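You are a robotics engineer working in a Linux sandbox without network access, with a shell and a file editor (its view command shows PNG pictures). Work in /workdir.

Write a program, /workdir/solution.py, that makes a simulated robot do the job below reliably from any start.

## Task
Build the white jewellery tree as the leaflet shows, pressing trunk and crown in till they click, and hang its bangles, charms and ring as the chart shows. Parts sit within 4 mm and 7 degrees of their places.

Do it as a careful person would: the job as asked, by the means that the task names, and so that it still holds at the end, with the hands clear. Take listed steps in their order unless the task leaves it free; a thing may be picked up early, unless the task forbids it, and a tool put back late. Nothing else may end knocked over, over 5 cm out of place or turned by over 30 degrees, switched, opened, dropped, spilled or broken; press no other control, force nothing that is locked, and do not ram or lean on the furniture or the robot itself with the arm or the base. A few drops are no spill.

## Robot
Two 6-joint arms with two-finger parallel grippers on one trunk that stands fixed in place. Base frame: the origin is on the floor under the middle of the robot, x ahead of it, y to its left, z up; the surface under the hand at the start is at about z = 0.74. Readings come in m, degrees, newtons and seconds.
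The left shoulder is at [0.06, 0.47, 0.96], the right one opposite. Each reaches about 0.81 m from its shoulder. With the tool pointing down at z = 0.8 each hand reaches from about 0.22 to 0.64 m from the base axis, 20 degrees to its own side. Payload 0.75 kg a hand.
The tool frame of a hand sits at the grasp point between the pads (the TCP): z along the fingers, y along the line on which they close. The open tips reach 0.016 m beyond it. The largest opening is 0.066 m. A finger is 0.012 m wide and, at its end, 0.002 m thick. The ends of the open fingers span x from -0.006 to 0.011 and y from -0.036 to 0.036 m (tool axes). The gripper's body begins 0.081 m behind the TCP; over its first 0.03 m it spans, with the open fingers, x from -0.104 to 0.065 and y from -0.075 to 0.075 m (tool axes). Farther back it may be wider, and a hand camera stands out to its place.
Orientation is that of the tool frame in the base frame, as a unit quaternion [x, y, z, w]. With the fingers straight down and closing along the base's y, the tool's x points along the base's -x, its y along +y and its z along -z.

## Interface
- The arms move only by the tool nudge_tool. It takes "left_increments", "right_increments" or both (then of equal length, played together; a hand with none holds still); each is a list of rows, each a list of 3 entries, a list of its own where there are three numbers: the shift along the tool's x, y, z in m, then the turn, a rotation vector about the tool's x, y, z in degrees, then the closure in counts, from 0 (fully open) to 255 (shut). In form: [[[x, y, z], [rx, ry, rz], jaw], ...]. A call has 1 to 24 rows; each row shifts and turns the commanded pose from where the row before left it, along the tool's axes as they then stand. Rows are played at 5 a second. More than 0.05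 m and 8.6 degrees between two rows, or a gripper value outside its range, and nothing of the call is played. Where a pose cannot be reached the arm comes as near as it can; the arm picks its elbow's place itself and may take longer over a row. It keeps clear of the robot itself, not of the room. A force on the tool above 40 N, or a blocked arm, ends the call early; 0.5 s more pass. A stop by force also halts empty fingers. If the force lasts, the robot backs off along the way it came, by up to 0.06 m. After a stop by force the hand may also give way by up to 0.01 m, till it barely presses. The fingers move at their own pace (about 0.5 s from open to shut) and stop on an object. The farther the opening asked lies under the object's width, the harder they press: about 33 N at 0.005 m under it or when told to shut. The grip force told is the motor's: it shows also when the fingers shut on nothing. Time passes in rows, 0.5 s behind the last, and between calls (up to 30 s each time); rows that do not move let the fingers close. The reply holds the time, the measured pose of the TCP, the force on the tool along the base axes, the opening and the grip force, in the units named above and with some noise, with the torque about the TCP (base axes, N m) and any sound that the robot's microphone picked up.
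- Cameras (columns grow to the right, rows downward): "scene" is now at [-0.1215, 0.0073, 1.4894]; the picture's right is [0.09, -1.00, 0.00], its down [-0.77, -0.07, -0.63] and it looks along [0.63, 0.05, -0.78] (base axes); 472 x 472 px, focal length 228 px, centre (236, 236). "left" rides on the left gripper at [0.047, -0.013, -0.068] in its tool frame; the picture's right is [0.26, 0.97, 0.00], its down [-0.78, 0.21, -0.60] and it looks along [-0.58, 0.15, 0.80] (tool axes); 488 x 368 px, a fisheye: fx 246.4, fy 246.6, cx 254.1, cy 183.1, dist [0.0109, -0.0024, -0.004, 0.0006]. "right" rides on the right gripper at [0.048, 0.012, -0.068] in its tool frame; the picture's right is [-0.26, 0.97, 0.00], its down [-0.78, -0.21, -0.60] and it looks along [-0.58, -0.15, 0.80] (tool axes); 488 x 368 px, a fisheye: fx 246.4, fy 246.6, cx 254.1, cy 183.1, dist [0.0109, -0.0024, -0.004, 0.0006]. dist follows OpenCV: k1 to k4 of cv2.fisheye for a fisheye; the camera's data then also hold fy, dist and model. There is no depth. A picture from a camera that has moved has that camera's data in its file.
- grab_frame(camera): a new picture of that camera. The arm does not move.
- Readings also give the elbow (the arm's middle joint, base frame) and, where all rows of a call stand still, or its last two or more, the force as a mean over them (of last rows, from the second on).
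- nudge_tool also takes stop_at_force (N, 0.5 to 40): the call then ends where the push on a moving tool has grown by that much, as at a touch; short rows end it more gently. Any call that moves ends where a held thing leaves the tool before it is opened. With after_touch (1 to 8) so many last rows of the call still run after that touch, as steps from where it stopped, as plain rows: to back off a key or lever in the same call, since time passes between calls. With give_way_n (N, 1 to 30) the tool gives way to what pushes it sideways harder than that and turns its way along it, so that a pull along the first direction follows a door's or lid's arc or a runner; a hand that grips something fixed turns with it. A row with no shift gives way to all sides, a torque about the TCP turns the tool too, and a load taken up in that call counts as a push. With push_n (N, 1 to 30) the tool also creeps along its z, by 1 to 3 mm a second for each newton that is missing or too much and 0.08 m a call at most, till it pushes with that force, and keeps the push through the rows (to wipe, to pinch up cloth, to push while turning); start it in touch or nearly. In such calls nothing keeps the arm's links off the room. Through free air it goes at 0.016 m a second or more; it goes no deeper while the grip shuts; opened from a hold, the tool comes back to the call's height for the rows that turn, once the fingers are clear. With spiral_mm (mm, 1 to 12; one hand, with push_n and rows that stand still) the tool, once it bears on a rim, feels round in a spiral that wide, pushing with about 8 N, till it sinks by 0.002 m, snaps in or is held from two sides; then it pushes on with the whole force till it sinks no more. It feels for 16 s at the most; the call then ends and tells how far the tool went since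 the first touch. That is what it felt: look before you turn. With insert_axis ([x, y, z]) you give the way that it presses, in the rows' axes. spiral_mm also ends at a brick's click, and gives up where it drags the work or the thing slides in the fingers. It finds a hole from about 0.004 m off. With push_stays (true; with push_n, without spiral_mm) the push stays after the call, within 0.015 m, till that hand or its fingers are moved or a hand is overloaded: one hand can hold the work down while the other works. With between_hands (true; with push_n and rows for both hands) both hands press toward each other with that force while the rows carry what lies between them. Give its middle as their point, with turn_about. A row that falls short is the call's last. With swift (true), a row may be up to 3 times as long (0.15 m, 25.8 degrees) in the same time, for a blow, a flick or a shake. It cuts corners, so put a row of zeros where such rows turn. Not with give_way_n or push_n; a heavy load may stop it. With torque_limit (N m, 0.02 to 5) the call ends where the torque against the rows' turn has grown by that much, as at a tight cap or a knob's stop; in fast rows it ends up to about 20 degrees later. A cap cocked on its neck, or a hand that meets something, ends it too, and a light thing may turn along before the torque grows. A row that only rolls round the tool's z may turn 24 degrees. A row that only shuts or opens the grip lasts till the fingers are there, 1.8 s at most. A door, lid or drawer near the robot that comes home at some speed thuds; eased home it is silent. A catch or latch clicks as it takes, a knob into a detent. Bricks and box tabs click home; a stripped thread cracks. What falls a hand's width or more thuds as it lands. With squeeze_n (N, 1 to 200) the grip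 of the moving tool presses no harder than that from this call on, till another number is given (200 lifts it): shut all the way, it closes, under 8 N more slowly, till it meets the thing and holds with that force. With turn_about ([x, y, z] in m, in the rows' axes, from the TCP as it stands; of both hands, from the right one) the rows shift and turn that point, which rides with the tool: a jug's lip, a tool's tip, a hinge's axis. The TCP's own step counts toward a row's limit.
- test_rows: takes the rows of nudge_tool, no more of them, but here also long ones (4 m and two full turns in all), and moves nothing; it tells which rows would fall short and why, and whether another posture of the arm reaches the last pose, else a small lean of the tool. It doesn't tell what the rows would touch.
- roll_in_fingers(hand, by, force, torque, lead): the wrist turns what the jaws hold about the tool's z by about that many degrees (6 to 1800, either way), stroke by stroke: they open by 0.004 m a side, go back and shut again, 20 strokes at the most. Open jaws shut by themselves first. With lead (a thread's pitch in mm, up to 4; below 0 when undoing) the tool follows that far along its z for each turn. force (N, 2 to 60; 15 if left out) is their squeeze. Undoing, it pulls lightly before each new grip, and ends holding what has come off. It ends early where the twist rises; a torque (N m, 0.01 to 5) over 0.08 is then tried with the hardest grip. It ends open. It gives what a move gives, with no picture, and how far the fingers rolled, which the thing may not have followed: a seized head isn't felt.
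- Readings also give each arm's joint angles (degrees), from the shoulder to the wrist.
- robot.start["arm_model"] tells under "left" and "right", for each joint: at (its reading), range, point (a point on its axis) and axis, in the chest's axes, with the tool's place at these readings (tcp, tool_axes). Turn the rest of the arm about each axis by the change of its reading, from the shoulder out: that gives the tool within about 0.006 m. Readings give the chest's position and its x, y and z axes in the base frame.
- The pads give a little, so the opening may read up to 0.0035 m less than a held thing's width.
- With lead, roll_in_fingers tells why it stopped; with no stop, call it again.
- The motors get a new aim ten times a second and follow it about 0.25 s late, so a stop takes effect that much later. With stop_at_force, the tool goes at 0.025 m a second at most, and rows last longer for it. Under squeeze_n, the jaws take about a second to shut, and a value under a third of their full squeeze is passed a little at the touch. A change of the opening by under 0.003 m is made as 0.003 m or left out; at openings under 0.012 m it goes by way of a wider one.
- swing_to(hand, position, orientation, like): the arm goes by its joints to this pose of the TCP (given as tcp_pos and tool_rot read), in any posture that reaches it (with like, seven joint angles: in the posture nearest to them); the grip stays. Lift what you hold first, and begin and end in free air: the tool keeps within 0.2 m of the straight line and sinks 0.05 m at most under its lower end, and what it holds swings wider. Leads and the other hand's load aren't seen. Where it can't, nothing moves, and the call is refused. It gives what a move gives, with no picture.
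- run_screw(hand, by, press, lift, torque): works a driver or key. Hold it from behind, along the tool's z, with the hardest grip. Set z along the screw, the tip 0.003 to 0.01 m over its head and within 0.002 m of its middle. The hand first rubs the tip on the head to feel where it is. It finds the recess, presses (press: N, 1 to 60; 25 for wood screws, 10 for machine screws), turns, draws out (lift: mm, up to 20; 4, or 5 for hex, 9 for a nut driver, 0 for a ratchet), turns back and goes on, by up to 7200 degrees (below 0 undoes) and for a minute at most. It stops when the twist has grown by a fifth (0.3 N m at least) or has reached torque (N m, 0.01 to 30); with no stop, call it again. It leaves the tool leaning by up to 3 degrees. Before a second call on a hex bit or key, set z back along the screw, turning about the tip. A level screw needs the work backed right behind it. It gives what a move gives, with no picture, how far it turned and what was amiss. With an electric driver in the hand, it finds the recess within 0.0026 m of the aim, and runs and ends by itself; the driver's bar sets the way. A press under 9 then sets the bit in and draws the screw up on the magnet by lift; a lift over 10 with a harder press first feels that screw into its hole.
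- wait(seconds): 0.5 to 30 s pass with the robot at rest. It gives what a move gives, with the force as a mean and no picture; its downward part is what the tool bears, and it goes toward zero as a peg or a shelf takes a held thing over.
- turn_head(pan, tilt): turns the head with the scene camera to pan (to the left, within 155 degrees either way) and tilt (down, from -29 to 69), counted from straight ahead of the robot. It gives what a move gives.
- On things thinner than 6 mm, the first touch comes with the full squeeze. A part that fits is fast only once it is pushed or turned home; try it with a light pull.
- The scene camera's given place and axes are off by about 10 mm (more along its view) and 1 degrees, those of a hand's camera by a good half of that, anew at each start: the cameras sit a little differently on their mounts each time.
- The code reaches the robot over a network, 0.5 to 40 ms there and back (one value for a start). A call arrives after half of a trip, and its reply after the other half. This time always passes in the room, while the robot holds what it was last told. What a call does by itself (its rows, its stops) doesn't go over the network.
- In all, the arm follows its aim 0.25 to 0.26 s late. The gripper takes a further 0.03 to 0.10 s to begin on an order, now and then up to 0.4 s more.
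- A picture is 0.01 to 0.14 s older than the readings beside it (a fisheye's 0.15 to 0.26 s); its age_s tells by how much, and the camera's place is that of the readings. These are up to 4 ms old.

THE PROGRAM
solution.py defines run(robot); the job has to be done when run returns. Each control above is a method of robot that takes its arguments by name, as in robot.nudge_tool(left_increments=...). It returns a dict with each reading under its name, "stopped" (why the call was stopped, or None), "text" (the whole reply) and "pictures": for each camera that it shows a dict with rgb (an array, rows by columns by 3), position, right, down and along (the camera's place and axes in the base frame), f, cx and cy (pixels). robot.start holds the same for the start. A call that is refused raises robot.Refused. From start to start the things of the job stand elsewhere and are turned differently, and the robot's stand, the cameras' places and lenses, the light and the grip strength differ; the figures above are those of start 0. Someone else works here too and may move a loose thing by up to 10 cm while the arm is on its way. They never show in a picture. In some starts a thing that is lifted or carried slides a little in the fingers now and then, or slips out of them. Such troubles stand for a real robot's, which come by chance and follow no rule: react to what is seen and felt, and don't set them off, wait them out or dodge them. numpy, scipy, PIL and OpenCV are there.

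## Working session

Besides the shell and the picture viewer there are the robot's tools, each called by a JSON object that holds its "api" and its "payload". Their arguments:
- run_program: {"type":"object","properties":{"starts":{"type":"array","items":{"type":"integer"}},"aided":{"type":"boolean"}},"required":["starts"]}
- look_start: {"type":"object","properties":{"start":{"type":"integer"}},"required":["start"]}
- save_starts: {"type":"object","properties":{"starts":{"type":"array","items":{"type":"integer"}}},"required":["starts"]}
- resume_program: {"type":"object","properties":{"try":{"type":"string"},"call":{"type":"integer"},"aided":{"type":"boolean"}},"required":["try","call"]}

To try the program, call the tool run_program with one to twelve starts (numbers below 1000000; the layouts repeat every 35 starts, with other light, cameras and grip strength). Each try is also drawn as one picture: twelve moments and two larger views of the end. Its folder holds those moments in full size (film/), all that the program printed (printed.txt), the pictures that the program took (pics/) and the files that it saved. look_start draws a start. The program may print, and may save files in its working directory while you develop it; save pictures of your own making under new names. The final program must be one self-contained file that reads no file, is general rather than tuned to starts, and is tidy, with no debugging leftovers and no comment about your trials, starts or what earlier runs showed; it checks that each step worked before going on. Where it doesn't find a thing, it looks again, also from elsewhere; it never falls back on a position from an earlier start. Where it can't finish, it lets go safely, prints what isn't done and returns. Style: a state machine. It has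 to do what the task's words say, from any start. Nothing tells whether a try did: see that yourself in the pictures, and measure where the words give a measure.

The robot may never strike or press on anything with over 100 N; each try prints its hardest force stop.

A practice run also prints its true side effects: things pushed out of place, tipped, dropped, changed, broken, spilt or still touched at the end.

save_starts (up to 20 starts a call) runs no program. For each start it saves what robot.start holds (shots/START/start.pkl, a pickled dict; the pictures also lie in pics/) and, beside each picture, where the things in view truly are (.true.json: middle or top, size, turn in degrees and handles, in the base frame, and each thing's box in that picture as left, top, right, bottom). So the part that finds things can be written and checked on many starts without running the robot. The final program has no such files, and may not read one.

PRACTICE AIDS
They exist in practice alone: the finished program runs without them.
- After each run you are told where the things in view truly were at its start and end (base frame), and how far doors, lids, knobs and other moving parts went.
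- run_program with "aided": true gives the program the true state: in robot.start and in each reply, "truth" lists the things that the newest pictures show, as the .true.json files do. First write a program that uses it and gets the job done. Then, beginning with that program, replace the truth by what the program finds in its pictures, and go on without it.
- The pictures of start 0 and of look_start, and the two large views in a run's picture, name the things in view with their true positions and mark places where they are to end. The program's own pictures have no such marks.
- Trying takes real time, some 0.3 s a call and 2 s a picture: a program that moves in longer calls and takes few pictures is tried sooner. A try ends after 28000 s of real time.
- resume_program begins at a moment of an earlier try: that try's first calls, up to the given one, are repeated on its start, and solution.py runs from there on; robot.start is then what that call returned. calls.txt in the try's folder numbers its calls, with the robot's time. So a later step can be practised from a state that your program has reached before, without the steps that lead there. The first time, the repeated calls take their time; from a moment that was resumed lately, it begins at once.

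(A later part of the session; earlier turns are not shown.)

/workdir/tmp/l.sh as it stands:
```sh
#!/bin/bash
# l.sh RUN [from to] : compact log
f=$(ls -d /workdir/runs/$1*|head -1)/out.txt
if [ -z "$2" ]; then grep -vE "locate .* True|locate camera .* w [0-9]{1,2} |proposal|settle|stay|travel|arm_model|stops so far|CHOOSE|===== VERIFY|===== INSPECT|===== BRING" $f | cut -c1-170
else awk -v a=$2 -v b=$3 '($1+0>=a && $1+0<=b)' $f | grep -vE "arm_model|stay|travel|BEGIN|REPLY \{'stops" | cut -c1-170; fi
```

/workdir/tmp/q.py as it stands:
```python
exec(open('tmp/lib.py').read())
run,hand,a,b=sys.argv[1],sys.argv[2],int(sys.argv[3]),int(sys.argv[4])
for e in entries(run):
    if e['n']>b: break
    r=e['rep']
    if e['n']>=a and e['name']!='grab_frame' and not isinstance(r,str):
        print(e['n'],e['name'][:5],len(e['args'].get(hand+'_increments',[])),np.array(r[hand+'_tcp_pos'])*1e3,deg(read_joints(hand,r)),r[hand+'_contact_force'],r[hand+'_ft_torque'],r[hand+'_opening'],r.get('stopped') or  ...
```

```bash
cd /workdir; awk '$1>=1408 && $1<=1426' runs/026_start68/out.txt | grep -i "spur\|ring\|post" | cut -c1-220; ls runs/026_start68/v14[12]* ; cat src/find.py
```

```text
1411 2219.5 locate spur blur 1.7 share 0.51 w 76 True  [-0.16 -0.1  -5.57 -2.08 -2.42 -0.07] [0.49 0.39 0.44 0.75 0.98 3.  ] |
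1426 2245.0 locate spur blur 4.4 share 0.47 w 92 True  [-0.85 -0.29 -1.26 -0.78  4.42  0.  ] [0.33 0.27 0.21 0.51 0.62 4.  ] |
1426 2245.0 REVIEW spur True False [-1.09 -0.22 -7.19 -2.17  2.26 -0.14]
1426 2245.0 locate green ring blur 1.3 share 0.55 w 82 True  [ 0.46 -0.06  6.34 -1.28  2.68  0.01] [0.29 0.19 0.33 1.57 1.51 3.  ] |
1426 2245.0 REVIEW green ring True True [0.8  0.09 6.57 4.82 0.61 0.23]
runs/026_start68/v1411_camera.jpg
runs/026_start68/v1411_long_left_bough.jpg
runs/026_start68/v1411_long_right_bough.jpg
runs/026_start68/v1411_medium_left_bough.jpg
runs/026_start68/v1411_medium_right_bough.jpg
runs/026_start68/v1411_short_left_bough.jpg
runs/026_start68/v1411_short_right_bough.jpg
runs/026_start68/v1411_spur.jpg
runs/026_start68/v1417_camera.jpg
runs/026_start68/v1422_camera.jpg
runs/026_start68/v1426_blue_bangle.jpg
runs/026_start68/v1426_camera.jpg
runs/026_start68/v1426_green_ring.jpg
runs/026_start68/v1426_heart_charm.jpg
runs/026_start68/v1426_orange_bangle.jpg
runs/026_start68/v1426_purple_bangle.jpg
runs/026_start68/v1426_red_bangle.jpg
runs/026_start68/v1426_spur.jpg
runs/026_start68/v1426_square_charm.jpg
runs/026_start68/v1426_teal_bangle.jpg
runs/026_start68/v1426_yellow_bangle.jpg


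# ----------------------------------------------------------- finding things

WORKTOP = np.array([[-0.23, -0.53, 0], [0.28, 0.36, 0.1]])
OUTSKIRTS = np.array([[0, -0.1, 0], [0.04, 0.12, 0]])


def find_tray(scene, view):
    """Place the tray by a picture of the scene camera; says whether it was seen."""
    tray, marks, results = scene.tray, [scene.tray, scene.foot], []
    tray.local = middle = pose([0.45, 0, TABLE])
    outlines = [Outline(view, mark, marks) for mark in marks]
    steps = grid(np.arange(-0.2, 0.25, 0.006), np.arange(-0.25, 0.25, 0.006), [0], [0], [0], rad([-2, 0, 2]))
    scores = search(outlines, tray, steps, 2)
    for _ in range(5):
        step = steps[scores.argmax()]
        scores[norm(steps[:, :2] - step[:2], axis=1) < 0.012] = 0
        tray.local = middle @ untwist(step)
        outlines, _ = fit([(view, mark) for mark in marks], [tray.doubt(15, 1.5)], marks, (4, 3, 2))
        results.append((agreement(outlines)[0], tray.local))
    share, seen = max(results, key=lambda result: result[0])
    heading = deg(math.atan2(seen[1, 0], seen[0, 0]))
    tray.local = yawed(np.r_[seen[:2, 3], TABLE], heading if abs(heading) > 4 else 0)
    view.node.local = tray.local @ inv(seen) @ view.node.T
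    return share > 0.3


def find_mount(scene, arm):
    """Find where a hand's camera sits from how it sees the fingers; says whether it did."""
    camera, pairs = Node(MOUNT[arm.hand]).doubt(8, 0.7), []
    for opening in (0.03, 0.047, FULL_OPENING):
        arm.set_jaws(opening, rest=4)
        view = View(scene.robot.grab_frame(camera=arm.hand)["pictures"][arm.hand], camera)
        view.set_balance(200 / np.percentile(view.raw.mean(2), 80))
        pairs += [(view, Node(pose(EY * (side * arm.opening / 2 + 0.0002)), finger_shape(side))) for side in (1, -1)]
    shifts = np.arange(-0.021, 0.0211, 0.0015)
    steps, results = grid(shifts, shifts, shifts, [0], [0], [0]), []
    scores = search([Outline(view, finger, []) for view, finger in pairs[2:]], camera, steps, 6)
    for _ in range(6):
        step, camera.local = steps[scores.argmax()], MOUNT[arm.hand]
        scores[norm(steps - step, axis=1) < 0.004] = 0
        results.append((agreement(fit(pairs, [camera], [], (16, 8, 4, 2.5, 2.5), step)[0])[0], camera.local))
    share, arm.mount = max(results, key=lambda result: result[0])
    camera.local, arm.field = arm.mount, view
    for corners in arm.gripper.pieces(FULL_OPENING)[:5]:
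        view.cover(corners)
    dev.share = share, sorted(r[0] for r in results)
    return share > 0.5


def find_signs(scene, view):
    """Place the leaflet and the chart, white cards on the wooden table, by a picture of the scene camera."""
    places = grid(scene.tray.T[0, 3] + np.arange(0.15, 0.5, 0.008), np.arange(-0.6, 0.7, 0.01), [TABLE + 0.004])
    scene.signs, white, wood = [], likeness(view.rgb, WHITE), likeness(view.rgb, WOOD)
    for width, height in SIGNS:
        border = np.array([(0, y, 1, 0) for y in np.linspace(-0.45, 0.45, 12)]
                          + [(up, side / 2, 0, -side) for up in np.linspace(0.1, 0.7, 6) for side in (1, -1)])
        inside, outside = [(border[:, :2] * [height, width] + inset * border[:, 2:]) @ [SIGN_UP, EY] / 1e3 for inset in (8, -10)]
        best = []
        for turn in range(-40, 41, 4):
            scores = np.prod([tint[view.cells(view.project(places[:, None] + apply(yawed(0, turn), points)))]
                              for tint, points in ((white, inside), (wood, outside))], 0).mean(1)
            for other in scene.signs:
                scores[np.abs(places[:, 1] - other.T[1, 3]) < 0.28] = 0
            best.append((scores.max(), yawed(places[scores.argmax()], turn)))
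        scene.signs.append(Node(max(best, key=lambda each: each[0])[1], sign_shape(width, height)))
        dev.note("sign", max(b[0] for b in best), twist(scene.signs[-1].T) * U)


def scan(scene, box, distance):
    """Look into a box till each place in it has been seen from several sides; gives the views."""
    (x, y, z), arms = np.transpose(box), [arm for arm in scene.arms if not arm.held]
    points = grid(*[np.linspace(low, high, 2 + int((high - low) / 0.04)) for low, high in (x, y)], np.arange(*z, 0.12) + 0.035)
    points = points[scene.solids().from_boxes(points) > 0]
    near, need, views = norm(points[:, None] - points, axis=2) < 0.13, np.full(len(points), 3.0), []
    for arm in arms:
        own = (SIDE[arm.hand] * (points[:, 1] - scene.foot.T[1, 3]) <= 0) | (len(arms) == 1)
        while (near @ (own * need)).max() > 6:
            wanted = near[(near @ (own * need ** 2)).argmax()] & (need > 0)
            view = scene.look_anew(arm, points[wanted], distance, views, height=0.11)
            views += [view] if view else []
            need = np.maximum(need - np.maximum(view.sees(points, 1.6 * distance) if view else 0, 0.5 * wanted), 0)
    for view in views:
        view.set_balance(view.arm.balance)
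    return views


def patch(view, body):
    """The pixels that a flat, convex body takes up."""
    local = apply(inv(view.node.T) @ body.T, body.shape.samples[:, :3])
    rim, mask = np.int32(np.rint(view.pixels(local[local[:, 2] > 0]))), np.zeros_like(view.clear)
    return (cv2.fillPoly(mask, [cv2.convexHull(rim)], 1) if len(rim) else mask) > 0


def trust(scene, view, on_foot):
    """How far each pixel can speak of a missing part: not where it shows something known."""
    known = np.uint8(np.any([patch(view, sign) for sign in scene.signs], 0))
    known[view.cells(view.project(apply(scene.foot.T, scene.foot.shape.samples[:, :3])))] = 1
    known = cv2.dilate(known, np.ones((7, 7), np.uint8))
    beads = scene.solids().beads
    sizes = beads[:, 3] * view.focal[0] / norm(beads[:, :3] - view.eye, axis=1)
    for (u, v), size in zip(np.rint(view.project(beads[:, :3])), sizes):
        cv2.circle(known, (int(u), int(v)), int(size + 2.5), 1, -1)
    return np.where(on_foot, 0.3, 1) * (known == 0)


def standing_out(scene, view, on_foot, material):
    """How much each pixel looks like a material and unlike the ground behind it."""
    ground = cv2.medianBlur(view.raw, 61)
    if on_foot.any():
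        white = np.where(on_foot[..., None], view.raw, np.uint8(np.median(view.raw[on_foot], 0)))
        ground[on_foot] = cv2.medianBlur(white, 31)[on_foot]
    contrast = np.abs(np.log((view.rgb + 20) / (ground * np.float32(view.balance) + 20))).max(2)
    odd = ramp(contrast * (1 + on_foot), 0.06, 0.16) * likeness(view.rgb, material)
    if material == WHITE:
        uv = view.project(apply(scene.tray.T, grid(range(-145, 150, 15), range(-355, 360, 15), [MAT_TOP]) / 1e3))
        values = view.rgb.mean(2)
        odd *= ramp(values / np.percentile(np.r_[values[view.cells(uv[view.shows(uv, 1.0)])], 40], 35), 1.15, 1.45)
    return cv2.dilate(np.float32(odd), np.ones((3, 3), np.uint8))


class Volume:
    """How well many views agree that each place in and around a box holds some material."""

    CELL = 0.003

    def __init__(self, scene, views, box, material):
        self.low = np.maximum(box[0] - 0.045, [-9, -9, TABLE - 0.006])
        axes = [np.arange(low, high + 0.045, self.CELL, np.float32) for low, high in zip(self.low, box[1])]
        floor = grid(axes[1], axes[0], np.zeros(1, np.float32))[:, [1, 0, 2]]
        votes, voters = np.zeros((2, len(axes[2]), len(floor)), np.float32)
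        for view in views:
            on_foot, back = patch(view, scene.foot), np.float32(inv(view.node.T))
            odd, say = standing_out(scene, view, on_foot, material), trust(scene, view, on_foot)
            say, ground = np.maximum(say, odd * (say > 0)), apply(back, floor)
            for layer, height in enumerate(axes[2]):
                local = ground + height * back[:3, 2]
                distance = np.sqrt(dot(local, local))
                near = np.flatnonzero((distance < 0.55) & (local[:, 2] > 0.5 * distance))
                cells = view.cells(view.pixels(local[near]))
                weight = (view.depth[cells] > distance[near]) * say[cells] * ramp(distance[near], 0.6, 0.3)
                votes[layer, near] += weight * odd[cells]
                voters[layer, near] += weight
        self.values = ramp(votes / (voters + 0.7), 0.25, 0.8).reshape([len(axis) for axis in axes[::-1]])

    def places(self, cells):
        return self.low + self.CELL * np.transpose(np.unravel_index(cells, self.values.shape)[::-1])

    def leave_out(self, space):
        full = np.flatnonzero(self.values)
        margin = np.clip(space.from_boxes(self.places(full)), 0, 0.005)
        self.values.flat[full[space.from_solids(self.places(full)) < margin]] = 0

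    def proposals(self, shape, count):
        """Poses in which a shape fills the volume best."""
        beads = shape.beads[(shape.beads[:, 2] > 0) | (shape.material != WHITE)]
        girth = beads[:, 3] - 0.05 * norm(beads[:, :3] - beads[:, :3].mean(0), axis=1)
        anchor = beads[girth.argmax()]
        inner = beads[:, :3] - anchor[:3]
        halo = (inner[:, None] + (beads[:, None, 3:] + 0.007) * unit(random.normal(size=(len(beads), 20, 3)))).reshape(-1, 3)
        halo = halo[(norm(halo[:, None] - inner, axis=2) - beads[:, 3]).min(1) > 0.006]
        thick = ndimage.gaussian_filter(self.values, max(1, 0.6 * anchor[3] / self.CELL))
        ridge = np.flatnonzero(thick > np.maximum(0.9 * ndimage.maximum_filter(thick, 5), 0.3 * thick.max()))
        if not len(ridge):
            return []
        ridge = ridge[spread_out(self.places(ridge), 500, 0.004)]
        blurred = ndimage.gaussian_filter(ndimage.maximum_filter(self.values, 3) + self.values, 1.2)
        turns = Rotation.random(8000, random)
        offsets = np.intp(np.rint(turns.as_matrix() @ inner[spread_out(inner, 24)].T / self.CELL))
        offsets = np.einsum("nip,i->pn", offsets, np.array(blurred.strides[::-1]) // blurred.itemsize)
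        best = [k for cell in ridge for k in np.argpartition(-blurred.take(cell + offsets, mode="clip").sum(0), 3)[:3]]
        places, turns = np.repeat(self.places(ridge), 3, 0), turns[best].as_matrix()
        inner, halo = inner[spread_out(inner, 50)], halo[spread_out(halo, 50)]
        probes, weights = np.vstack([inner, halo]), np.r_[np.full(len(inner), 1 / len(inner)), np.full(len(halo), -0.7 / len(halo))]
        sharp = ndimage.gaussian_filter(self.values, 0.6)
        for values, size, kept in ((blurred, 1, 200), (blurred, 0.6, 60), (sharp, 0.5, 20), (sharp, 0.25, count)):
            scores = np.full(len(places), -np.inf)
            for k in range(min(60, 12000 // len(places))):
                step = random.normal(size=(2, len(places), 3)) * size * (k > 0)
                moved, turned = places + 0.002 * step[0], turns @ Rotation.from_rotvec(0.1 * step[1]).as_matrix()
                cells = (np.moveaxis(turned @ probes.T + (moved - self.low)[..., None], 1, 0) / self.CELL)[::-1]
                tried = ndimage.map_coordinates(values, cells, order=1) @ weights
                better = tried > scores
                places[better], turns[better], scores[better] = moved[better], turned[better], tried[better]
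            chosen, bodies = [], np.swapaxes(turns @ inner.T, 1, 2) + places[:, None]
            while len(chosen) < kept and scores.max() > 0.15:
                chosen.append(scores.argmax())
                apart = cKDTree(bodies[chosen[-1]]).query(bodies[:, :12])[0].mean(1)
                scores = scores * np.where(apart < 0.004, 0, np.where(apart < 0.03, 0.8 if kept == count else 0.97, 1))
            if not chosen:
                return []
            places, turns = places[chosen], turns[chosen]
        return [pose(place, turn) @ pose(-anchor[:3]) for place, turn in zip(places, turns)]


def best_views(views, body):
    points = apply(body.T, body.shape.samples[:, :3])
    return sorted(views, key=lambda view: view.sees(points, 0.7).mean() / norm(points.mean(0) - view.eye))[-5:]


def refit(scene, views, body, least_share=0.33):
    """Fit a body to the views that show it best; gives the share of its outline that they bear out, or 0."""
    pairs = [(view, body) for view in best_views(views, body)]
    return locate(pairs, [body], [other for other in scene.bodies() if other not in scene.signs + [body]]
                  + [body] * (body in scene.parts), least_share, 8)


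def rebase(scene, views=None):
    """Place the tray and the foot anew, for they may have been moved."""
    views = views or scan(scene, scene.foot.T[:3, 3] + [mm(-150, -120, -30), mm(50, 120, 0)], 0.26)
    scene.misfits = 0
    for body in (scene.tray, scene.foot):
        refit(scene, views, body.doubt((25, 25, 0), (0, 0, 4)))
        dev.note("REBASE", twist(body.local) * U)
        body.doubt((1, 1, 0.05), (0.02, 0.02, 0.5))


def edginess(views, shape, T):
    """How much of the outline of a shape in a pose lies near edges."""
    body = Node(T, shape)
    outlines = [Outline(view, body, []) for view in best_views(views, body)]
    return search(outlines, body, np.zeros((1, 6)), 2)[0] / (10 + sum(o.weight.sum() for o in outlines))


def hunt(scene, views, box):
    """Seek all missing parts in some views of a box."""
    volumes = {}
    for (material, _), alike in itertools.groupby([part for part in scene.parts if not part.found],
                                                  lambda part: (part.shape.material, type(part))):
        if material not in volumes:
            volumes = {material: Volume(scene, views, box, material)}
        volume, finds = volumes[material], []
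        volume.leave_out(scene.solids())
        dev.volumes = getattr(dev, "volumes", [])[-5:] + [volume.values.max(0)]
        for part in alike:
            for T in volume.proposals(part.shape, 5):
                part.parent = None
                part.local = max(part.look_alikes(T), key=functools.partial(edginess, views, part.shape))
                part.doubt(0, 0).loosen(2, 4)
                finds.append((refit(scene, views, part, part.least_share + 0.03), part, part.local, part.cov))
                dev.note("proposal", part.name, (part.middle - scene.tray.T[:3, 3]) * 1e3, part.T[:3, 2], "%.2f" % finds[-1][0])
        for share, part, T, cov in sorted(finds, key=lambda find: -find[0]):
            if share and not part.found:
                part.local, part.cov = T, cov
                room = scene.solids().from_solids(part.beads[:, :3])
                part.found = np.mean(room < np.minimum(part.beads[:, 3] - 0.0035, 0)) < 0.2 and (room.min() < 0.02 or any(arm.held for arm in scene.arms))
                dev.note("FOUND", part.name, part.found, "%.2f" % share, (part.middle - scene.tray.T[:3, 3]) * 1e3, part.T[:3, 2])


def examine(scene, part):
    """Look at a part closely from three sides, and note whether it is there."""
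    views = []
    arms = sorted([arm for arm in scene.arms if not arm.held], key=lambda arm: norm(SHOULDER[arm.hand] - part.middle))
    for arm in np.repeat(arms, 3):
        view = len(views) < 3 and scene.look_anew(arm, part.marks, 0.15, views)
        views += [view] if view else []
    part.found = bool(views) and refit(scene, views, part.doubt(0, 0).loosen(2.5, 4), part.least_share + 0.06) > 0
    lay_flat(scene, part)
    return part.found


def lay_flat(scene, part):
    """A flat part that seems to lie nearly flat on something does so exactly."""
    up, middle = part.T[:3, 2] * np.sign(part.T[2, 2]), part.middle
    sunk = part.shape.beads[:, 2:].sum(1).max() - scene.solids().from_boxes(middle[None])[0]
    if not (part.peg or part.parent) and up[2] > 0.96 and abs(sunk) < 0.0025:
        part.local = pose(middle + sunk * EZ, rot(cross(up, EZ))) @ pose(-middle) @ part.T
```

```bash
cd /workdir; cat src/parts.py; python3 - <<'E'
import cv2
a=cv2.imread('runs/026_start68/v1426_spur.jpg'); print(a.shape)
b=cv2.imread('runs/026_start68/v1426_green_ring.jpg'); print(b.shape)
cv2.imwrite('tmp/a.png',cv2.resize(a,None,fx=0.6,fy=0.6,interpolation=cv2.INTER_AREA))
E
```

```text
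# ------------------------------------------------------ the kit (sizes in mm)

TABLE = 0.74

# Length, radius, turn of the arms, half sides of the peg and of the socket; long to short.
TRUNKS = ((89.8, 11.0, 24, (4.3, 5.9), (4.12, 5.63)),
          (75.3, 10.27, -26, (3.7, 5.3), (3.59, 4.91)),
          (60.0, 9.5, 22, (3.2, 4.7), (3.06, 4.26)))
CUP_REACH, CUP_DROP, CROWN_TURN, PEG = 38, 15.5, -31, 14.5
# Each bough's stem, and how far out its dip lies; all boughs are alike from their dips on.
BOUGHS = ((((0, 11.7, 23.1), (0, 31.9, 27.9), (0, 55.6, 29.3)), 79.5),
          (((0, 11.1, 22.4), (0, 24.5, 27.6), (0, 38.1, 29.7)), 61.1),
          (((0, 6.9, 18.0), (0, 18.5, 28.0), (0, 22.4, 29.4)), 45.3))
DIP_HEIGHT = 26.2
BOUGH_END = ((0, -14.4, 0), (0, 14.4, 0), (0, 28.0, 9.1), (-1.8, 36.5, 17.0), (-2.0, 42.7, 24.0), (-1.3, 49.5, 33.0))
TWIGS = (((0.8, 26.1, 7.1), (5.8, 43.4, 9.0), (7.2, 50.6, 12.2)),
         ((-1.2, -53.7, 3.2), (-2.5, -48.7, 11.7), (-4.5, -46.4, 25.5)))
CROWN_ARM = ((0, 31.7), (10.4, 48.1), (18.3, 56.7), (29.7, 64.5), (39.9, 61.9), (56.8, 62.2), (68.5, 71.1), (76.6, 81.0))
CROWN_TWIG = ((2.3, -0.6, 72.7), (-8.7, 4.8, 89.2), (-11.7, 6.7, 99.3))
HEART = ((3.1, -16.4), (9.4, -16.5), (14.0, -19.5), (15.0, -24.7), (12.9, -29.4), (0, -42.0))
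SQUARE = ((6.2, -16.8), (13.3, -16.8), (13.3, -43.2), (0, -43.2))
# Place and half side of the wooden holders for the trunks, the crown and the spur.
HOLDERS = ((-115, 130, 15.7), (-115, 20, 15.0), (-115, -85, 14.6), (-105, -205, 14.0), (125, 160, 14.0))
HOLDER_TOP, MAT_TOP = 26.2, 11
FOOT_PLACE = (55.3, 0, 32.6)
# Width and height of the leaflet and of the chart, and the way that they lean.
SIGNS, SIGN_UP = ((421, 299), (241, 181)), unit([0.5, 0, 0.866])
# Angles by which a hoop may hang askew on its branch, and the dislike of each.
HANGING_SKEWS = {0: 0, -3.5: 2, 3.5: 2, -25: 45, 25: 45}


def tray_shape():
    shape = Shape(WOOD, 5)
    shape.box(0, 0, 160, 370, 0, MAT_TOP)
    shape.outline((0, 0, MAT_TOP), 152.9, 363.0, outward=-1)
    for x, y, half in HOLDERS:
        shape.block(x, y, half, half, MAT_TOP, HOLDER_TOP)
    shape.block(2.6, 215.3, 130.6, 13.0, MAT_TOP, 26.5)
    shape.block(28.4, -267, 33.6, 65.8, MAT_TOP, 22.2)
    shape.block(120.4, -267, 33.4, 65.8, MAT_TOP, 22.0)
    shape.block(-61.8, -322.6, 21.3, 31.2, MAT_TOP, 32.5)
    return shape


def surroundings_shape():
    """The walls, and the stretch of the table where other things stand."""
    shape = Shape()
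    shape.box(0, -900, 1500, 190, -700, 1500)
    shape.box(560, 0, 190, 1500, -700, 1500)
    shape.box(80, 850, 300, 400, 0, 70)
    return shape


def stand_shape():
    shape = Shape()
    shape.box(-125, 0, 305, 800, 0, 845)
    shape.box(-200, 0, 200, 250, 0, 1700)
    for side in (1, -1):
        shape.box(40, 470 * side, 70, 60, 0, 990)
    return shape


def sign_shape(width, height):
    shape = Shape(WHITE, 6)
    back, _, top = rise = height * SIGN_UP
    for side in (1, -1):
        shape.line(side * width / 2 * EY, side * width / 2 * EY + rise, side * EY)
        shape.line((side > 0) * rise - width / 2 * EY, (side > 0) * rise + width / 2 * EY, side * SIGN_UP)
    for s in np.arange(6) / 6:
        shape.box((1 + s) * back / 2 + 10, 0, (1 - s) * back / 2 + 10, width / 2 + 5, s * top, (s + 1 / 6) * top)
    return shape


def foot_shape():
    shape = Shape(WHITE, 3)
    shape.block(-15, 0, 60.3, 102.7, -22, 0, sides=False)
    shape.outline((0, 0, 0), 4.78, 6.41, outward=-1)
    shape.outline((-55, 0, 0), 3.65, 3.65, outward=-1)
    return shape


def trunk_shape(length, radius, turn, peg, socket):
    shape = Shape()
    shape.drum(0, length, radius, radius - 0.38)
    shape.outline((0, 0, length), *socket, outward=-1)
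    shape.peg(*peg, PEG)
    for side in (1, -1):
        out = side * rot(EZ * rad(turn))[:, 1]
        cup, bend = CUP_REACH * out + (length - CUP_DROP) * EZ, 24.5 * out + (length - 43.3) * EZ
        shape.rod(cup, cup - 19 * EZ, 8.1, flat_ends=True)
        shape.rod(cup - 19 * EZ, cup - 24.2 * EZ, 8.1, 4.9)
        shape.circle(cup, 8.1, EZ)
        shape.outline(cup, 3.55, 3.55, turn, -1)
        shape.rod((length - 51.5) * EZ, bend, 4.92)
        shape.rod(bend, cup - 21.3 * EZ, 4.92)
    return shape


def crown_shape():
    shape = Shape()
    shape.rod((0, 0, 0), (0, 0, 31.7), 8.65, 8.37, flat_ends=True)
    shape.circle(np.zeros(3), 8.65)
    shape.ball((0, 0, 31.7), 8.37)
    shape.limb(np.outer((31.7, 60, 85, 108.5), EZ), 4.02, 3.6, 2.63, 2.53)
    shape.peg(2.9, 4.1, PEG)
    for turn in (CROWN_TURN, CROWN_TURN + 180):
        side = yawed((0, 0, 0), turn)
        shape.limb(apply(side, np.insert(CROWN_ARM, 0, 0, axis=1)), 3.95, 2.57, 2.03)
        shape.limb(apply(side, CROWN_TWIG), 1.77)
    return shape


def bough_shape(spine, twigs):
    shape = Shape()
    shape.rod((0, 0, 0), spine[0], 7.75, 7.12, flat_ends=True)
    shape.circle(np.zeros(3), 7.75)
    shape.ball(spine[0], 7.12)
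    shape.peg(3.27, 3.27, PEG)
    shape.limb(spine, 6.0, 3.93, 3.8, 3.45, 2.95, 3.14, 2.87, 2.69, 2.25, 2.46)
    for twig in twigs:
        shape.limb(twig, 1.62, 1.82)
    return shape


def spur_shape():
    shape = Shape()
    shape.drum(0, 7.3, 11.5, 11.5)
    shape.beads = np.zeros((0, 4))
    shape.fill(7.7 * compass(12) + 3.65 * EZ, 4.1)
    shape.limb(np.outer((7.3, 30, 43.3), EZ), 6.93, 6.25, 3.7)
    shape.peg(3.27, 3.27, PEG)
    return shape


def band_shape(colour, *size):
    shape = Shape(colour)
    shape.band(*size)
    return shape


def charm_shape(metal, face_colour, plate):
    shape = band_shape(metal, 15.7, 13.8, 3.6)
    shape.material = face_colour
    shape.box(0, -25, 10, 7, -2, 2)
    outline = np.array(plate + tuple((-x, y) for x, y in plate[-2::-1]))
    for a, b in itertools.pairwise(np.insert(outline, 2, 0, axis=1)):
        shape.fill(0.88 * np.linspace(a, b, 2 + int(norm(b - a) / 5))[1:] - 3.5 * EY, 2.2)
        for face in (EZ, -EZ):
            shape.line(a + 2.2 * face, b + 2.2 * face, unit(cross(EZ, b - a)), face, ANY, rim=True)
    shape.fill(grid((-5, 0, 5), (-23, -28, -33), [0]), 2.2)
    return shape


# ------------------------------------------------------------------- grasps

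# The tool's pose in the part's frame, and the middle and the axis of the stretch that is pinched.
GRASP = np.dtype([("T", float, (4, 4)), ("width", float), ("cost", float), ("centre", float, 3), ("axis", float, 3)])


def pinches(centre, closing, toward, tilts, width, cost, depths=(8, 4)):
    """Tool poses that close along a direction on a place (mm), tilted about that direction."""
    tilt, side, depth = grid(rad(tilts), (1, -1), depths).T[..., None]
    y, z = side * closing, np.cos(tilt) * toward + np.sin(tilt) * cross(closing, toward)
    x = cross(y, z)
    grasps = np.zeros(len(x), GRASP)
    place = np.divide(centre, 1e3) - PAD_MIDDLE * x - (FINGER_TIP - depth / 1e3) * z
    grasps["T"][:, :3], grasps["T"][:, 3, 3] = np.stack([x, y, z, place], -1), 1
    grasps["width"], grasps["cost"] = width / 1e3, cost + 1.5 * (depth[:, 0] != depths[0])
    grasps["centre"] = np.divide(centre, 1e3)
    return grasps


def round_pinches(centre, axis, up, width, cost, depths=(8, 4), step=15):
    """Grasps across a round stretch, from all sides; some of them close exactly level."""
    level = unit(cross(axis, up + [0, 2e-3, 3e-3]))
    tilts = [tilt for tilt in np.arange(-165, 166, step) if abs(tilt) >= 15]
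    grasps = np.concatenate([pinches(centre, rot(axis * turn) @ level, -axis, tilts, width, cost, depths)
                             for turn in rad(np.arange(0, 180, step))])
    grasps["axis"] = axis
    return grasps


def jiggled(grasps, count):
    """Many grasps near each given one: tilted a little, and turned about and shifted along a round stretch."""
    grasps = np.repeat(grasps, count)
    T, (tilt, turn, shift) = grasps["T"], random.uniform(-1, 1, (3, len(grasps), 1))
    R = (Rotation.from_rotvec(rad(8) * turn * grasps["axis"]) * Rotation.from_rotvec(rad(9) * tilt * T[:, :3, 1])).as_matrix()
    T[:, :3] = R @ shifted(T, -grasps["centre"])[:, :3]
    T[:, :3, 3] += grasps["centre"] + 0.003 * shift * grasps["axis"]
    return grasps


def rim_pinches(radius, width, cost, depths):
    """Grasps on both faces of a ring's rim."""
    return np.concatenate([pinches(radius * out, EZ, -out, (-40, -20, 0, 20, 40), width, cost, depths)
                           for out in compass(24)])


def wall_pinches(radius, wall, cost):
    """Grasps on the inside and outside of a band's wall."""
    return np.concatenate([pinches(radius * out + 2 * end, out, -end, (-45, -20, 0, 20, 45), wall, cost, (5,))
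                           for out in compass(24) for end in (EZ, -EZ)])


def tip_pinches(centre, closing, width, cost):
    """Grasps on the edges of a thin part that lies on either face: the fingertips' lowest corners reach just past its middle."""
    grasps = np.concatenate([pinches(centre + face, closing, face, (-55, -40, -20, 0, 20, 40, 55), width, cost, (0,))
                             for face in (EZ, -EZ)])
    T = grasps["T"]
    T[:, :3, 3] -= TIP_HALF_WIDTH * np.sign((T[:, 2, :1] * T[:, 2, 2:3]).round(3)) * T[:, :3, 0]
    grasps["cost"] += 3 * np.abs(T[:, 2, 0])
    return grasps


def turns_about_z(count, overturned=False):
    turns = [yawed((0, 0, 0), 360 * k / count) for k in range(count)]
    return np.array(turns + [T @ pose(R=rot(np.pi * EX)) for T in turns] * overturned)


def mm(*values):
    return np.array(values, float) / 1e3


def mat_places(height):
    return [pose(place / 1e3) for place in grid((-130, -60), range(-270, 140, 40), [MAT_TOP + height])]


class Part(Node):
    """A loose part: how it may be gripped, where the kit keeps it and where it has to go.

    The seat is its pose on its support, at home or at a stopover on the tray; the way is the
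    list of offsets from there (in the support's axes) through which it is brought in.
    """

    symmetries, skews = turns_about_z(1), {0: 0}
    peg, slack, least_share = 0.0, 0.001, 0.3
    has_catch = hides_turn = False

    def __init__(self, name, shape, slot, support, seat, way):
        super().__init__(np.eye(4), shape)
        self.name, self.slot, self.way = name, slot, np.array(way)
        self.support, self.seat = self.home = support, seat
        self.found = self.placed = False
        self.times_given_up = 0

    @property
    def goal(self):
        return self.support.T @ self.seat

    @property
    def homeward(self):
        return self.support is self.home[0]

    @property
    def clicks(self):
        return self.has_catch and self.homeward

    def stopovers(self):
        """Poses on the tray in which it can wait for its turn, and the dislike of each."""
        return [(self.slot, 0)] * bool(self.peg)

    def endings(self):
        """The turns against its seat in which the part may be left, and the dislike of each."""
        turns = np.array([pose(R=rot(rad(skew) * EY)) @ self.symmetries for skew in self.skews])
        return turns.reshape(-1, 4, 4), np.repeat(list(self.skews.values()), len(self.symmetries))

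    @property
    def stands(self):
        """Whether its peg points down, as it does in a socket."""
        return bool(self.peg and self.T[2, 2] > 0.99)

    def telling_sights(self):
        """The lines, in its own frame, along which a second camera best sees how it is held."""
        return unit([(0, 0.87, -0.5), (0, -0.87, -0.5)]) @ self.local[:3, :3]

    def presume_in_slot(self, tray):
        """Place the part where the kit keeps it; says whether the kit has such a place."""
        if self.slot is not None:
            self.doubt(1, 2).parent, self.local = tray, self.slot
        return self.slot is not None

    def look_alikes(self, T):
        """The poses that its colour alone does not tell from a pose."""
        return [T]

    def sits(self):
        """Whether it was seen in its place."""
        distance, angle = gap(self.T, self.nearest_turn(self.goal))
        return distance < 0.0035 and (angle < 6 or self.hides_turn) if self.peg else distance < 0.012

    def nearest_turn(self, T):
        """The one of the equivalent forms of a pose that is nearest to the part's own."""
        forms = T @ self.symmetries
        return forms[np.einsum("nij,ij->n", forms[:, :3, :3], self.T[:3, :3]).argmax()]


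class Trunk(Part):
    symmetries = turns_about_z(2)
    peg, has_catch = PEG / 1e3, True

    def __init__(self, name, size, support, height):
        self.length, self.radius, self.turn = TRUNKS[size][:3]
        super().__init__(name, trunk_shape(*TRUNKS[size]), pose(mm(*HOLDERS[size][:2], HOLDER_TOP)),
                         support, pose(mm(0, 0, height)), [mm(0, 0, 26), mm(0, 0, 0)])

    def grasps(self, up):
        out = CUP_REACH * rot(EZ * rad(self.turn))[:, 1]
        return np.concatenate([round_pinches(z * EZ, EZ, up, 2 * self.radius, 0) for z in np.linspace(14, self.length - 9, 4)]
                              + [round_pinches(z * EZ, EZ, up, 2 * self.radius, 3, (4,)) for z in (4, self.length - 4)]
                              + [round_pinches(side * out + (self.length - CUP_DROP - 8) * EZ, EZ, up, 16.2, 2, (4,))
                                 for side in (1, -1)])


class Crown(Part):
    symmetries = turns_about_z(2)
    peg, has_catch = PEG / 1e3, True

    def __init__(self, support):
        super().__init__("crown", crown_shape(), pose(mm(*HOLDERS[3][:2], HOLDER_TOP)),
                         support, pose(mm(0, 0, support.length)), [mm(0, 0, 26), mm(0, 0, 0)])

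    def grasps(self, up):
        out = rot(EZ * rad(CROWN_TURN))[:, 1]
        return np.concatenate([round_pinches(z * EZ, EZ, up, width, cost)
                               for z, width, cost in ((13, 16.8, 0), (23, 16.8, 0), (60, 7, 3))]
                              + [round_pinches(r * out + 62 * EZ, out, up, 5.5, 5) for r in (-48, 48)])


class Bough(Part):
    peg = PEG / 1e3

    def __init__(self, name, size, rank, support, side):
        stem, reach = BOUGHS[size]
        self.dip = np.array([0, reach, DIP_HEIGHT])
        self.spine = np.vstack([12 * EZ, stem, self.dip + BOUGH_END])
        cup = yawed(mm(0, 0, support.length - CUP_DROP), support.turn + 90 * (1 + SIDE[side]))
        super().__init__(name, bough_shape(self.spine, [self.dip + twig for twig in TWIGS[:2 - size]]),
                         pose(mm(-115.4 + 47.2 * rank, 215.8, 27.6), rot(-rad(3.3) * EX)),
                         support, cup @ pose(mm(0, CUP_REACH, 0)), [mm(0, 0, 24), mm(0, 0, 0)])

    def grasps(self, up):
        grasps = [round_pinches(9 * EZ, EZ, up, 14.8, 0, (6, 3), step=7.5)]
        for y, width, cost, step in ((11, 8, 1, 7.5), (18, 7.6, 1, 15), (25, 7.4, 1, 15), (33, 7.0, 1, 15),
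                                     (self.dip[1] - 7, 6.2, 1, 15), (self.dip[1] + 7, 6.2, 1, 15), (self.dip[1] + 39, 5, 2, 15)):
            a, b = np.transpose([np.interp([y - 2, y + 2], self.spine[:, 1], values) for values in self.spine.T])
            grasps.append(round_pinches((a + b) / 2, unit(b - a), up, width, cost, (5,), step))
        return np.concatenate(grasps)


class Spur(Part):
    symmetries = turns_about_z(4)
    peg, hides_turn = PEG / 1e3, True

    def __init__(self, foot):
        super().__init__("spur", spur_shape(), pose(mm(*HOLDERS[4][:2], HOLDER_TOP)),
                         foot, pose(mm(-55, 0, 0)), [mm(0, 0, 24), mm(0, 0, 0)])

    def grasps(self, up):
        return np.concatenate([round_pinches(z * EZ, EZ, up, width, cost)
                               for z, width, cost in ((4, 23, 3), (18, 13.4, 1), (23, 13, 0), (29, 12.5, 0), (37, 10, 2))])

    def telling_sights(self):
        return unit(0.7 * compass(12) + EZ)

    def stopovers(self):
        return [(pose(mm(x, y, HOLDER_TOP)), 0) for x, y, _ in HOLDERS[:3] + HOLDERS[4:]] + [(T, 8) for T in mat_places(PEG)]


class Ring(Part):
    symmetries, least_share = turns_about_z(24, overturned=True), 0.19

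    def __init__(self, spur):
        super().__init__("green ring", band_shape(GREEN, 12.2, 9.25, 9.2), None, spur, pose(mm(0, 0, 12.3)),
                         [mm(0, 0, 52), mm(0, 0, 28), mm(0, 0, 5)])

    def grasps(self, up):
        return np.concatenate([round_pinches(z * EZ, EZ, up, 25, 0, (6, 4)) for z in (-4, 0, 4)]
                              + [rim_pinches(11, 10, 2, (4,))])

    def stopovers(self):
        return [(T, 0) for T in mat_places(4.6)]


class Bangle(Part):
    symmetries, skews = turns_about_z(24, overturned=True), HANGING_SKEWS
    slack, least_share = 0.004, 0.19

    def __init__(self, name, colour, slot, bough):
        upright = rot(np.pi / 2 * EX)
        super().__init__(name, band_shape(colour, 32.26, 29.54, 11.1), pose(mm(*slot, 43), upright),
                         bough, pose((bough.dip - 26.3 * EZ) / 1e3, upright),
                         [mm(2, 76, 49), mm(2, 44, 47), mm(0, 0, 20), mm(0, 0, 3)])

    def grasps(self, up):
        return np.concatenate([rim_pinches(31, 12, 0, (6,)), wall_pinches(31, 3.2, 1.5)])


class Charm(Part):
    symmetries = np.array([np.eye(4), pose(R=rot(np.pi * EY))])
    skews, slack, least_share = HANGING_SKEWS, 0.002, 0.25

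    def __init__(self, name, shape, slot, crown, side):
        arm, upright = yawed((0, 0, 0), CROWN_TURN + 90 * (1 + SIDE[side])), rot(np.pi / 2 * EX)
        super().__init__(name, shape, pose(mm(*slot, 54.5), upright),
                         crown, arm @ pose(mm(0, 48.5, 51), upright),
                         apply(arm, [mm(0, 44, 31), mm(0, 27, 28), mm(0, 13, 15), mm(0, 0, 8), mm(0, 0, 2)]))

    def grasps(self, up):
        spans = [(-25 * EY, EX, 29)] + [(0 * EY, out, 31) for out in compass(12)[[0, 1, 5]]]
        return np.concatenate([rim_pinches(14.7, 4.4, 0.5, (6, 4)), pinches(-30 * EY, EZ, EY, range(-120, 121, 15), 4.4, 0, (3,))]
                              + [pinches(centre, out, EZ, range(0, 360, 15), width, 2, (5,)) for centre, out, width in spans]
                              + [tip_pinches(*span, 9) for span in spans + [(14.7 * out, out, 3) for out in compass(12)[:7]]])

    def look_alikes(self, T):
        plate = mm(0, -28, 0)
        return [base @ turn @ pose(-plate) for base in (T @ pose(plate), pose(apply(T, plate))) for turn in turns_about_z(36)]


def kit(foot):
    """All the parts in the leaflet's order, each bound for its place on the chart."""
    sizes, trunks = ("long", "medium", "short"), []
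    for size, word in enumerate(sizes):
        trunks.append(Trunk(word + " trunk", size, *((trunks[-1], trunks[-1].length) if trunks else (foot, 0))))
    crown, spur = Crown(trunks[-1]), Spur(foot)
    boughs = {(word, side): Bough(f"{word} {side} bough", size, 2 * size + k, trunks[size], side)
              for size, word in enumerate(sizes) for k, side in enumerate(("right", "left"))}
    bangles = [Bangle(name + " bangle", colour, slot, boughs[place]) for name, colour, slot, place in (
        ("teal", TEAL, (120, -267), ("long", "left")), ("purple", PURPLE, (120, -215), ("long", "right")),
        ("yellow", YELLOW, (28, -215), ("medium", "left")), ("red", RED, (120, -319), ("medium", "right")),
        ("orange", ORANGE, (28, -319), ("short", "left")), ("blue", BLUE, (28, -267), ("short", "right")))]
    charms = [Charm("square charm", charm_shape(SILVER, VIOLET, SQUARE), (-62, -345), crown, "left"),
              Charm("heart charm", charm_shape(GOLD, GOLD, HEART), (-62, -300), crown, "right")]
    return trunks + [crown] + list(boughs.values()) + [spur, Ring(spur)] + bangles + charms
(736, 1952, 3)
(736, 1952, 3)
```

View /workdir/tmp/a.png

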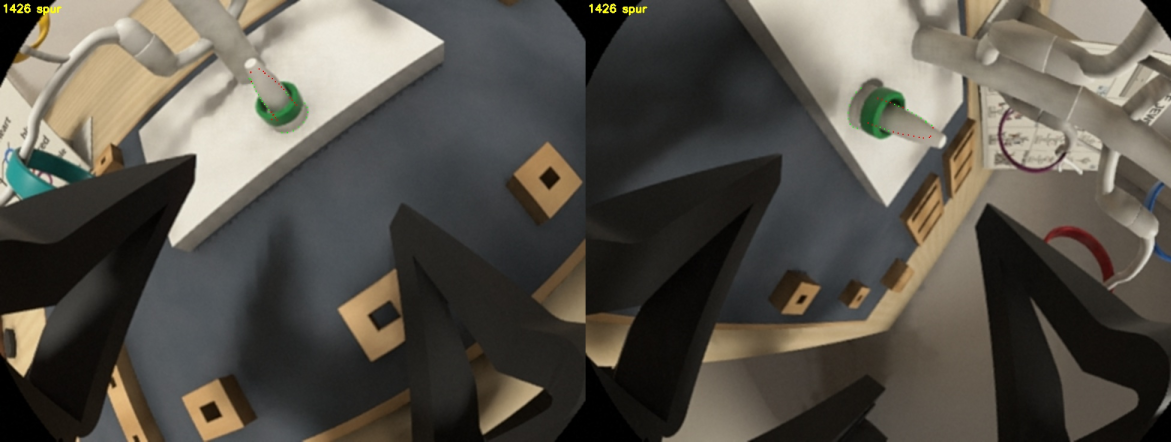

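```bash
cd /workdir; cat tmp/k.sh; grep -n "SETBACK" runs/026_start74/out.txt | head -3; n=$(grep SETBACK runs/026_start74/out.txt | head -1 | awk '{print $1}'); tmp/k.sh 026_start74 $((n-75)) $((n+2)) | cut -c1-200 | tail -60
```

```text
#!/bin/bash
# k.sh RUN from to : terse log (no locate/settle)
/workdir/tmp/l.sh $1 $2 $3 | grep -v "locate \|settle\|vantage\|drawn\|proposal" | sed 's/ wall.*//; s/  */ /g' | awk '{$2=""} / slid /{s=$0; sub(/.*slid/,"slid",s); next} {print $0, s; s=""}' | cut -c1-125
1440: 889 1410.2 SETBACK INSPECT something has fallen
1604: 998 1654.0 SETBACK SURVEY the short right bough is nowhere to be seen
1700:1043 1752.2 SETBACK SURVEY the short right bough is nowhere to be seen
816  grip left 0.0084 0.0076 33.0 [-1.12 18.46 25.96] 
816  ===== DRAW medium left bough 
824  rose [ 0.02 0.88 39.08] [-0.1, -0.9, -1.4] 
824  ===== INSPECT medium left bough 
829  place cost 2.8 slid [ 0.39 -0.87 1.6 -1.22 -0.66 0.49]
829  ===== BRING medium left bough 
833  ===== INSERT medium left bough 
835  at [ 0.89 0.4 25.97] tilt 0.4 -0.3 0.0 slid [-0.04 -0.13 -0.01 -0.44 -0.08 -0.03]
839  at [-0.08 0.81 17.22] tilt 1.0 1.2 0.0 slid [-0.3 -0.09 0.1 -0.5 -0.03 -0.22]
842  at [-0.77 0.79 15.51] tilt 0.8 1.7 0.0 slid [-0.38 -0.11 0.12 -0.8 0.18 -0.53]
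845  at [ 0.14 0.12 13.38] tilt 1.5 2.2 0.0 slid [-0.18 -0.07 0.15 -0.18 0.17 -0.18]
848  at [-0.19 0.29 8.68] tilt 3.6 3.2 0.0 slid [-0.11 -0.09 0.36 1.29 -2.26 0.72]
851  at [-0.1 0.32 5.92] tilt 2.3 2.4 0.0 slid [-0.25 -0.16 0.51 1.08 -2.15 0.95]
854  at [-0.3 0.17 4.31] tilt 0.9 0.9 0.0 slid [-0.37 -0.13 0.57 0.49 -1.61 1.33]
857  at [-0.21 0.18 2.35] tilt 0.6 1.3 0.0 slid [-0.26 -0.21 0.4 0.6 -1.44 1.46]
860  at [-0.43 0.09 1.51] tilt 0.4 3.4 0.0 slid [-0.38 -0.23 0.35 0.3 -1.23 1.19]
863  at [-0.17 -0.25 0.64] tilt 0.7 4.3 0.0 slid [-0.36 -0.27 0.29 0.58 -0.87 1.21]
863  ===== RELEASE medium left bough 
868  ===== VERIFY medium left bough 
870  VERIFY medium left bough True True [-0.13 -0.21 0.34] [ 0.08 0.24 0.34 -1.9 0.43 0.11] 
870  ===== CHOOSE medium left bough 
870  ===== PICK short right bough 
870  plan left (19.6, 1) 0.0 home 
877  grip left 0.0139 0.0148 33.1 [-0.07 -0.9 12.38] 
877  ===== DRAW short right bough 
883  rose [ 2.26 -2.18 40.75] [5.4, -2.4, 0.4] 
883  ===== INSPECT short right bough 
888  REPLY {'stopped': 'stopped in row 19 (left hand): the held thing left the tool; the commanded pose is now the measured o
889  SETBACK INSPECT something has fallen 
889  ===== RECOVER short right bough 
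```

```bash
cd /workdir; tmp/l.sh 026_start74 870 900 | cut -c1-260 | head -50; python3 tmp/q.py 026_start74 left 876 890; ls runs/026_start74/ | grep -v "npy\|^c[0-9]\|^v[0-9]"; ls runs/026_start74/film
```

```text
 870 1366.9 locate camera blur 0.4 share 0.64 w 301 True  [ 0.06  0.03 -0.05  0.02  0.01  0.  ] [0.26 0.26 0.23 0.09 0.09 0.09] | 0.00/0 0.00/0 0.00/0 0.76/53 0.60/113 0.
 870 1366.9 locate medium left bough blur 5.6 share 0.63 w 173 True  [ 0.08  0.24  0.34 -1.9   0.43  0.11] [0.27 0.21 0.19 0.18 0.55 0.28] |
 870 1366.9 VERIFY medium left bough True True [-0.13 -0.21  0.34] [ 0.08  0.24  0.34 -1.9   0.43  0.11]
 870 1366.9 ===== CHOOSE medium left bough wall 1877 cpu 252 mem 242
 870 1366.9 ===== PICK short right bough wall 1877 cpu 252 mem 242
 870 1366.9 plan left (19.6, 1) 0.0 home
 873 1379.3 locate camera blur 0.8 share 0.84 w 212 True  [ 0.32  0.09 -0.23 -0.05 -0.1  -0.09] [0.29 0.31 0.2  0.08 0.07 0.04] | 0.84/212 0.00/0 0.00/0 0.00/0 0.00/0 0.0
 873 1379.3 locate short right bough blur 1.8 share 0.70 w 79 True  [-0.25 -0.67  1.07 -0.48  0.45 -0.18] [0.21 0.63 0.85 0.66 0.53 0.24] |
 875 1381.1 locate camera blur 0.5 share 0.87 w 192 True  [ 0.12  0.24 -0.2  -0.01 -0.08  0.02] [0.22 0.22 0.17 0.07 0.06 0.04] | 0.87/192 0.00/0 0.00/0 0.00/0 0.00/0 0.0
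 875 1381.1 locate short right bough blur 2.2 share 0.67 w 87 True  [ 0.14 -0.93  0.85 -0.59 -0.17  0.06] [0.18 0.56 0.66 0.49 0.43 0.21] |
 877 1384.0 grip left 0.0139 0.0148 33.1 [-0.07 -0.9  12.38]
 877 1384.0 ===== DRAW short right bough wall 1897 cpu 258 mem 242
 878 1384.9 settle left [0. 0. 5. 0. 0. 0.] step [ 0.   -0.51  0.  ] got [-0.04 -0.33  0.18] lead [ 0.06 -2.88 -0.38 -0.02  0.35 -0.02] [0. 0. 0.]
 878 1384.9 drawn [0.31 0.31 2.34] 0.2 [16.6, -7.5, -4.4]
 879 1385.8 settle left [-0.53 -0.53  5.    0.04  0.08 -0.02] step [ 0.07 -0.51  0.  ] got [ 0.02 -0.1   0.02] lead [ 0.18 -3.29 -0.4   0.01  0.61 -0.18] [0. 1. 0.]
 879 1385.8 drawn [0.01 0.21 3.22] 0.2 [7.0, -1.9, -8.0]
 880 1387.9 settle left [-0.01 -0.36  5.    0.03  0.07 -0.07] step [ 0.04 -0.51  0.  ] got [ 0.01 -0.72 -0.1 ] lead [ 0.17 -2.82 -0.3  -0.08  0.17  0.02] [0. 0. 0.]
 880 1387.9 drawn [ 0.31 -0.43 10.76] 0.3 [11.3, -3.8, -3.8]
 881 1388.8 settle left [-0.53  0.72  5.    0.12  0.14  0.04] step [-0.01 -0.5   0.  ] got [ 0.03 -0.55  0.11] lead [ 0.13 -2.84 -0.41 -0.03  0.5  -0.05] [0. 0. 0.]
 881 1388.8 drawn [ 0.7  -0.58 15.6 ] 0.5 [13.6, -7.1, -4.9]
 883 1391.2 rose [ 2.26 -2.18 40.75] [5.4, -2.4, 0.4]
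 883 1391.2 ===== INSPECT short right bough wall 1913 cpu 258 mem 242
 888 1409.5 REPLY {'stopped': 'stopped in row 19 (left hand): the held thing left the tool; the commanded pose is now the measured one', 'heard': 'thud, thud', 'stopped i
 889 1410.2 SETBACK INSPECT something has fallen
 889 1410.2 ===== RECOVER short right bough wall 1929 cpu 260 mem 242
 891 1412.9 vantage left 2.5
 895 1420.9 locate camera blur 0.7 share 0.75 w 531 True  [-0.22  0.21  0.05  0.03  0.05 -0.05] [0.38 0.28 0.16 0.04 0.06 0.04] | 0.74/251 0.93/97 0.58/46 0.65/69 0.72/65
 895 1420.9 vantage left 3.7
 898 1427.5 locate camera blur 0.7 share 0.81 w 422 True  [ 0.46  0.17  0.41 -0.01 -0.06 -0.  ] [0.34 0.28 0.18 0.05 0.06 0.05] | 0.82/214 0.96/73 0.68/69 0.74/59 0.92/8 
 898 1427.5 vantage left 5.1
876 nudge 4 [576.2 264.3 790.5] [ 24.73  55.1   53.34  -8.7   74.54 116.11] [2.3, -2.0, 3.3] [0.15, 0.15, 0.05] 0.0412 
877 nudge 5 [576.4 264.1 790.9] [ 24.71  55.12  53.2   -8.62  74.69 116.02] [-7.3, 2.8, -1.1] [-0.12, -0.16, -0.04] 0.0139 
878 nudge 2 [576.7 264.5 793.3] [ 24.67  54.79  53.38  -8.63  74.69 116.01] [16.6, -7.5, -4.4] [0.03, 0.1, 0.02] 0.0139 
879 nudge 2 [576.3 264.4 794.2] [ 24.7   54.69  53.4   -8.63  74.8  116.1 ] [7.0, -1.9, -8.0] [-0.21, -0.31, -0.06] 0.0139 
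880 nudge 8 [576.5 263.9 801.8] [ 24.71  53.97  53.3   -8.53  75.41 115.79] [11.3, -3.8, -3.8] [-0.08, 0.02, -0.02] 0.0139 
881 nudge 2 [576.8 263.7 806.6] [ 24.74  53.42  53.41  -8.61  75.61 115.79] [13.6, -7.1, -4.9] [-0.09, -0.1, 0.01] 0.0139 
882 nudge 5 [577.2 263.3 830.3] [ 24.73  51.85  51.78  -8.43  78.81 115.21] [0.7, 0.1, -5.8] [-0.03, -0.21, -0.01] 0.0139 
883 nudge 2 [578.7 262.1 831.8] [ 24.76  51.85  51.44  -8.33  78.72 115.21] [5.4, -2.4, 0.4] [0.07, 0.01, 0.03] 0.0139 
884 nudge 0 [578.5 262.3 831.9] [ 24.73  51.84  51.43  -8.31  78.8  115.2 ] [0.8, -0.3, -0.3] [-0.08, -0.15, -0.01] 0.0139 
885 swing 0 [578.5 262.3 832. ] [ 24.73  51.81  51.49  -8.31  78.78 115.2 ] [1.2, -0.1, -1.4] [-0.1, -0.13, -0.01] 0.0139 
886 nudge 0 [578.4 262.4 832.2] [ 24.73  51.8   51.47  -8.3   78.87 115.19] [0.4, -0.1, -0.4] [-0.03, -0.14, -0.02] 0.0139 
887 nudge 0 [578.4 262.4 832.3] [ 24.73  51.79  51.47  -8.3   78.88 115.19] [0.6, -0.2, -1.0] [-0.05, -0.1, -0.02] 0.0139 
888 nudge 24 [ 619.9  157.9 1153.6] [27.48 24.88 54.32  7.58 44.53 67.1 ] [-7.8, 4.4, -6.6] [-0.14, -0.14, -0.02] 0.0 stopped in row 19 (left hand): the held thing left the tool; the commanded pose is now the measured one
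889 swing 0 [ 619.   158.2 1153.6] [27.48 24.87 54.14  7.6  45.03 67.11] [-6.6, 2.6, -5.9] [-0.13, -0.14, 0.01] 0.0 
890 nudge 4 [ 619.5  158.  1153.2] [27.48 24.87 54.31  7.59 44.73 67.12] [8.8, -4.4, 5.7] [0.13, 0.12, -0.02] 0.0 
calls.txt
film
film.png
log.pkl
out.txt
pics
printed.txt
solution.py
00_0s.png
01_51s.png
02_173s.png
03_298s.png
04_501s.png
05_761s.png
06_1157s.png
07_1426s.png
08_1762s.png
09_2185s.png
10_2996s.png
11_3354s.png
```

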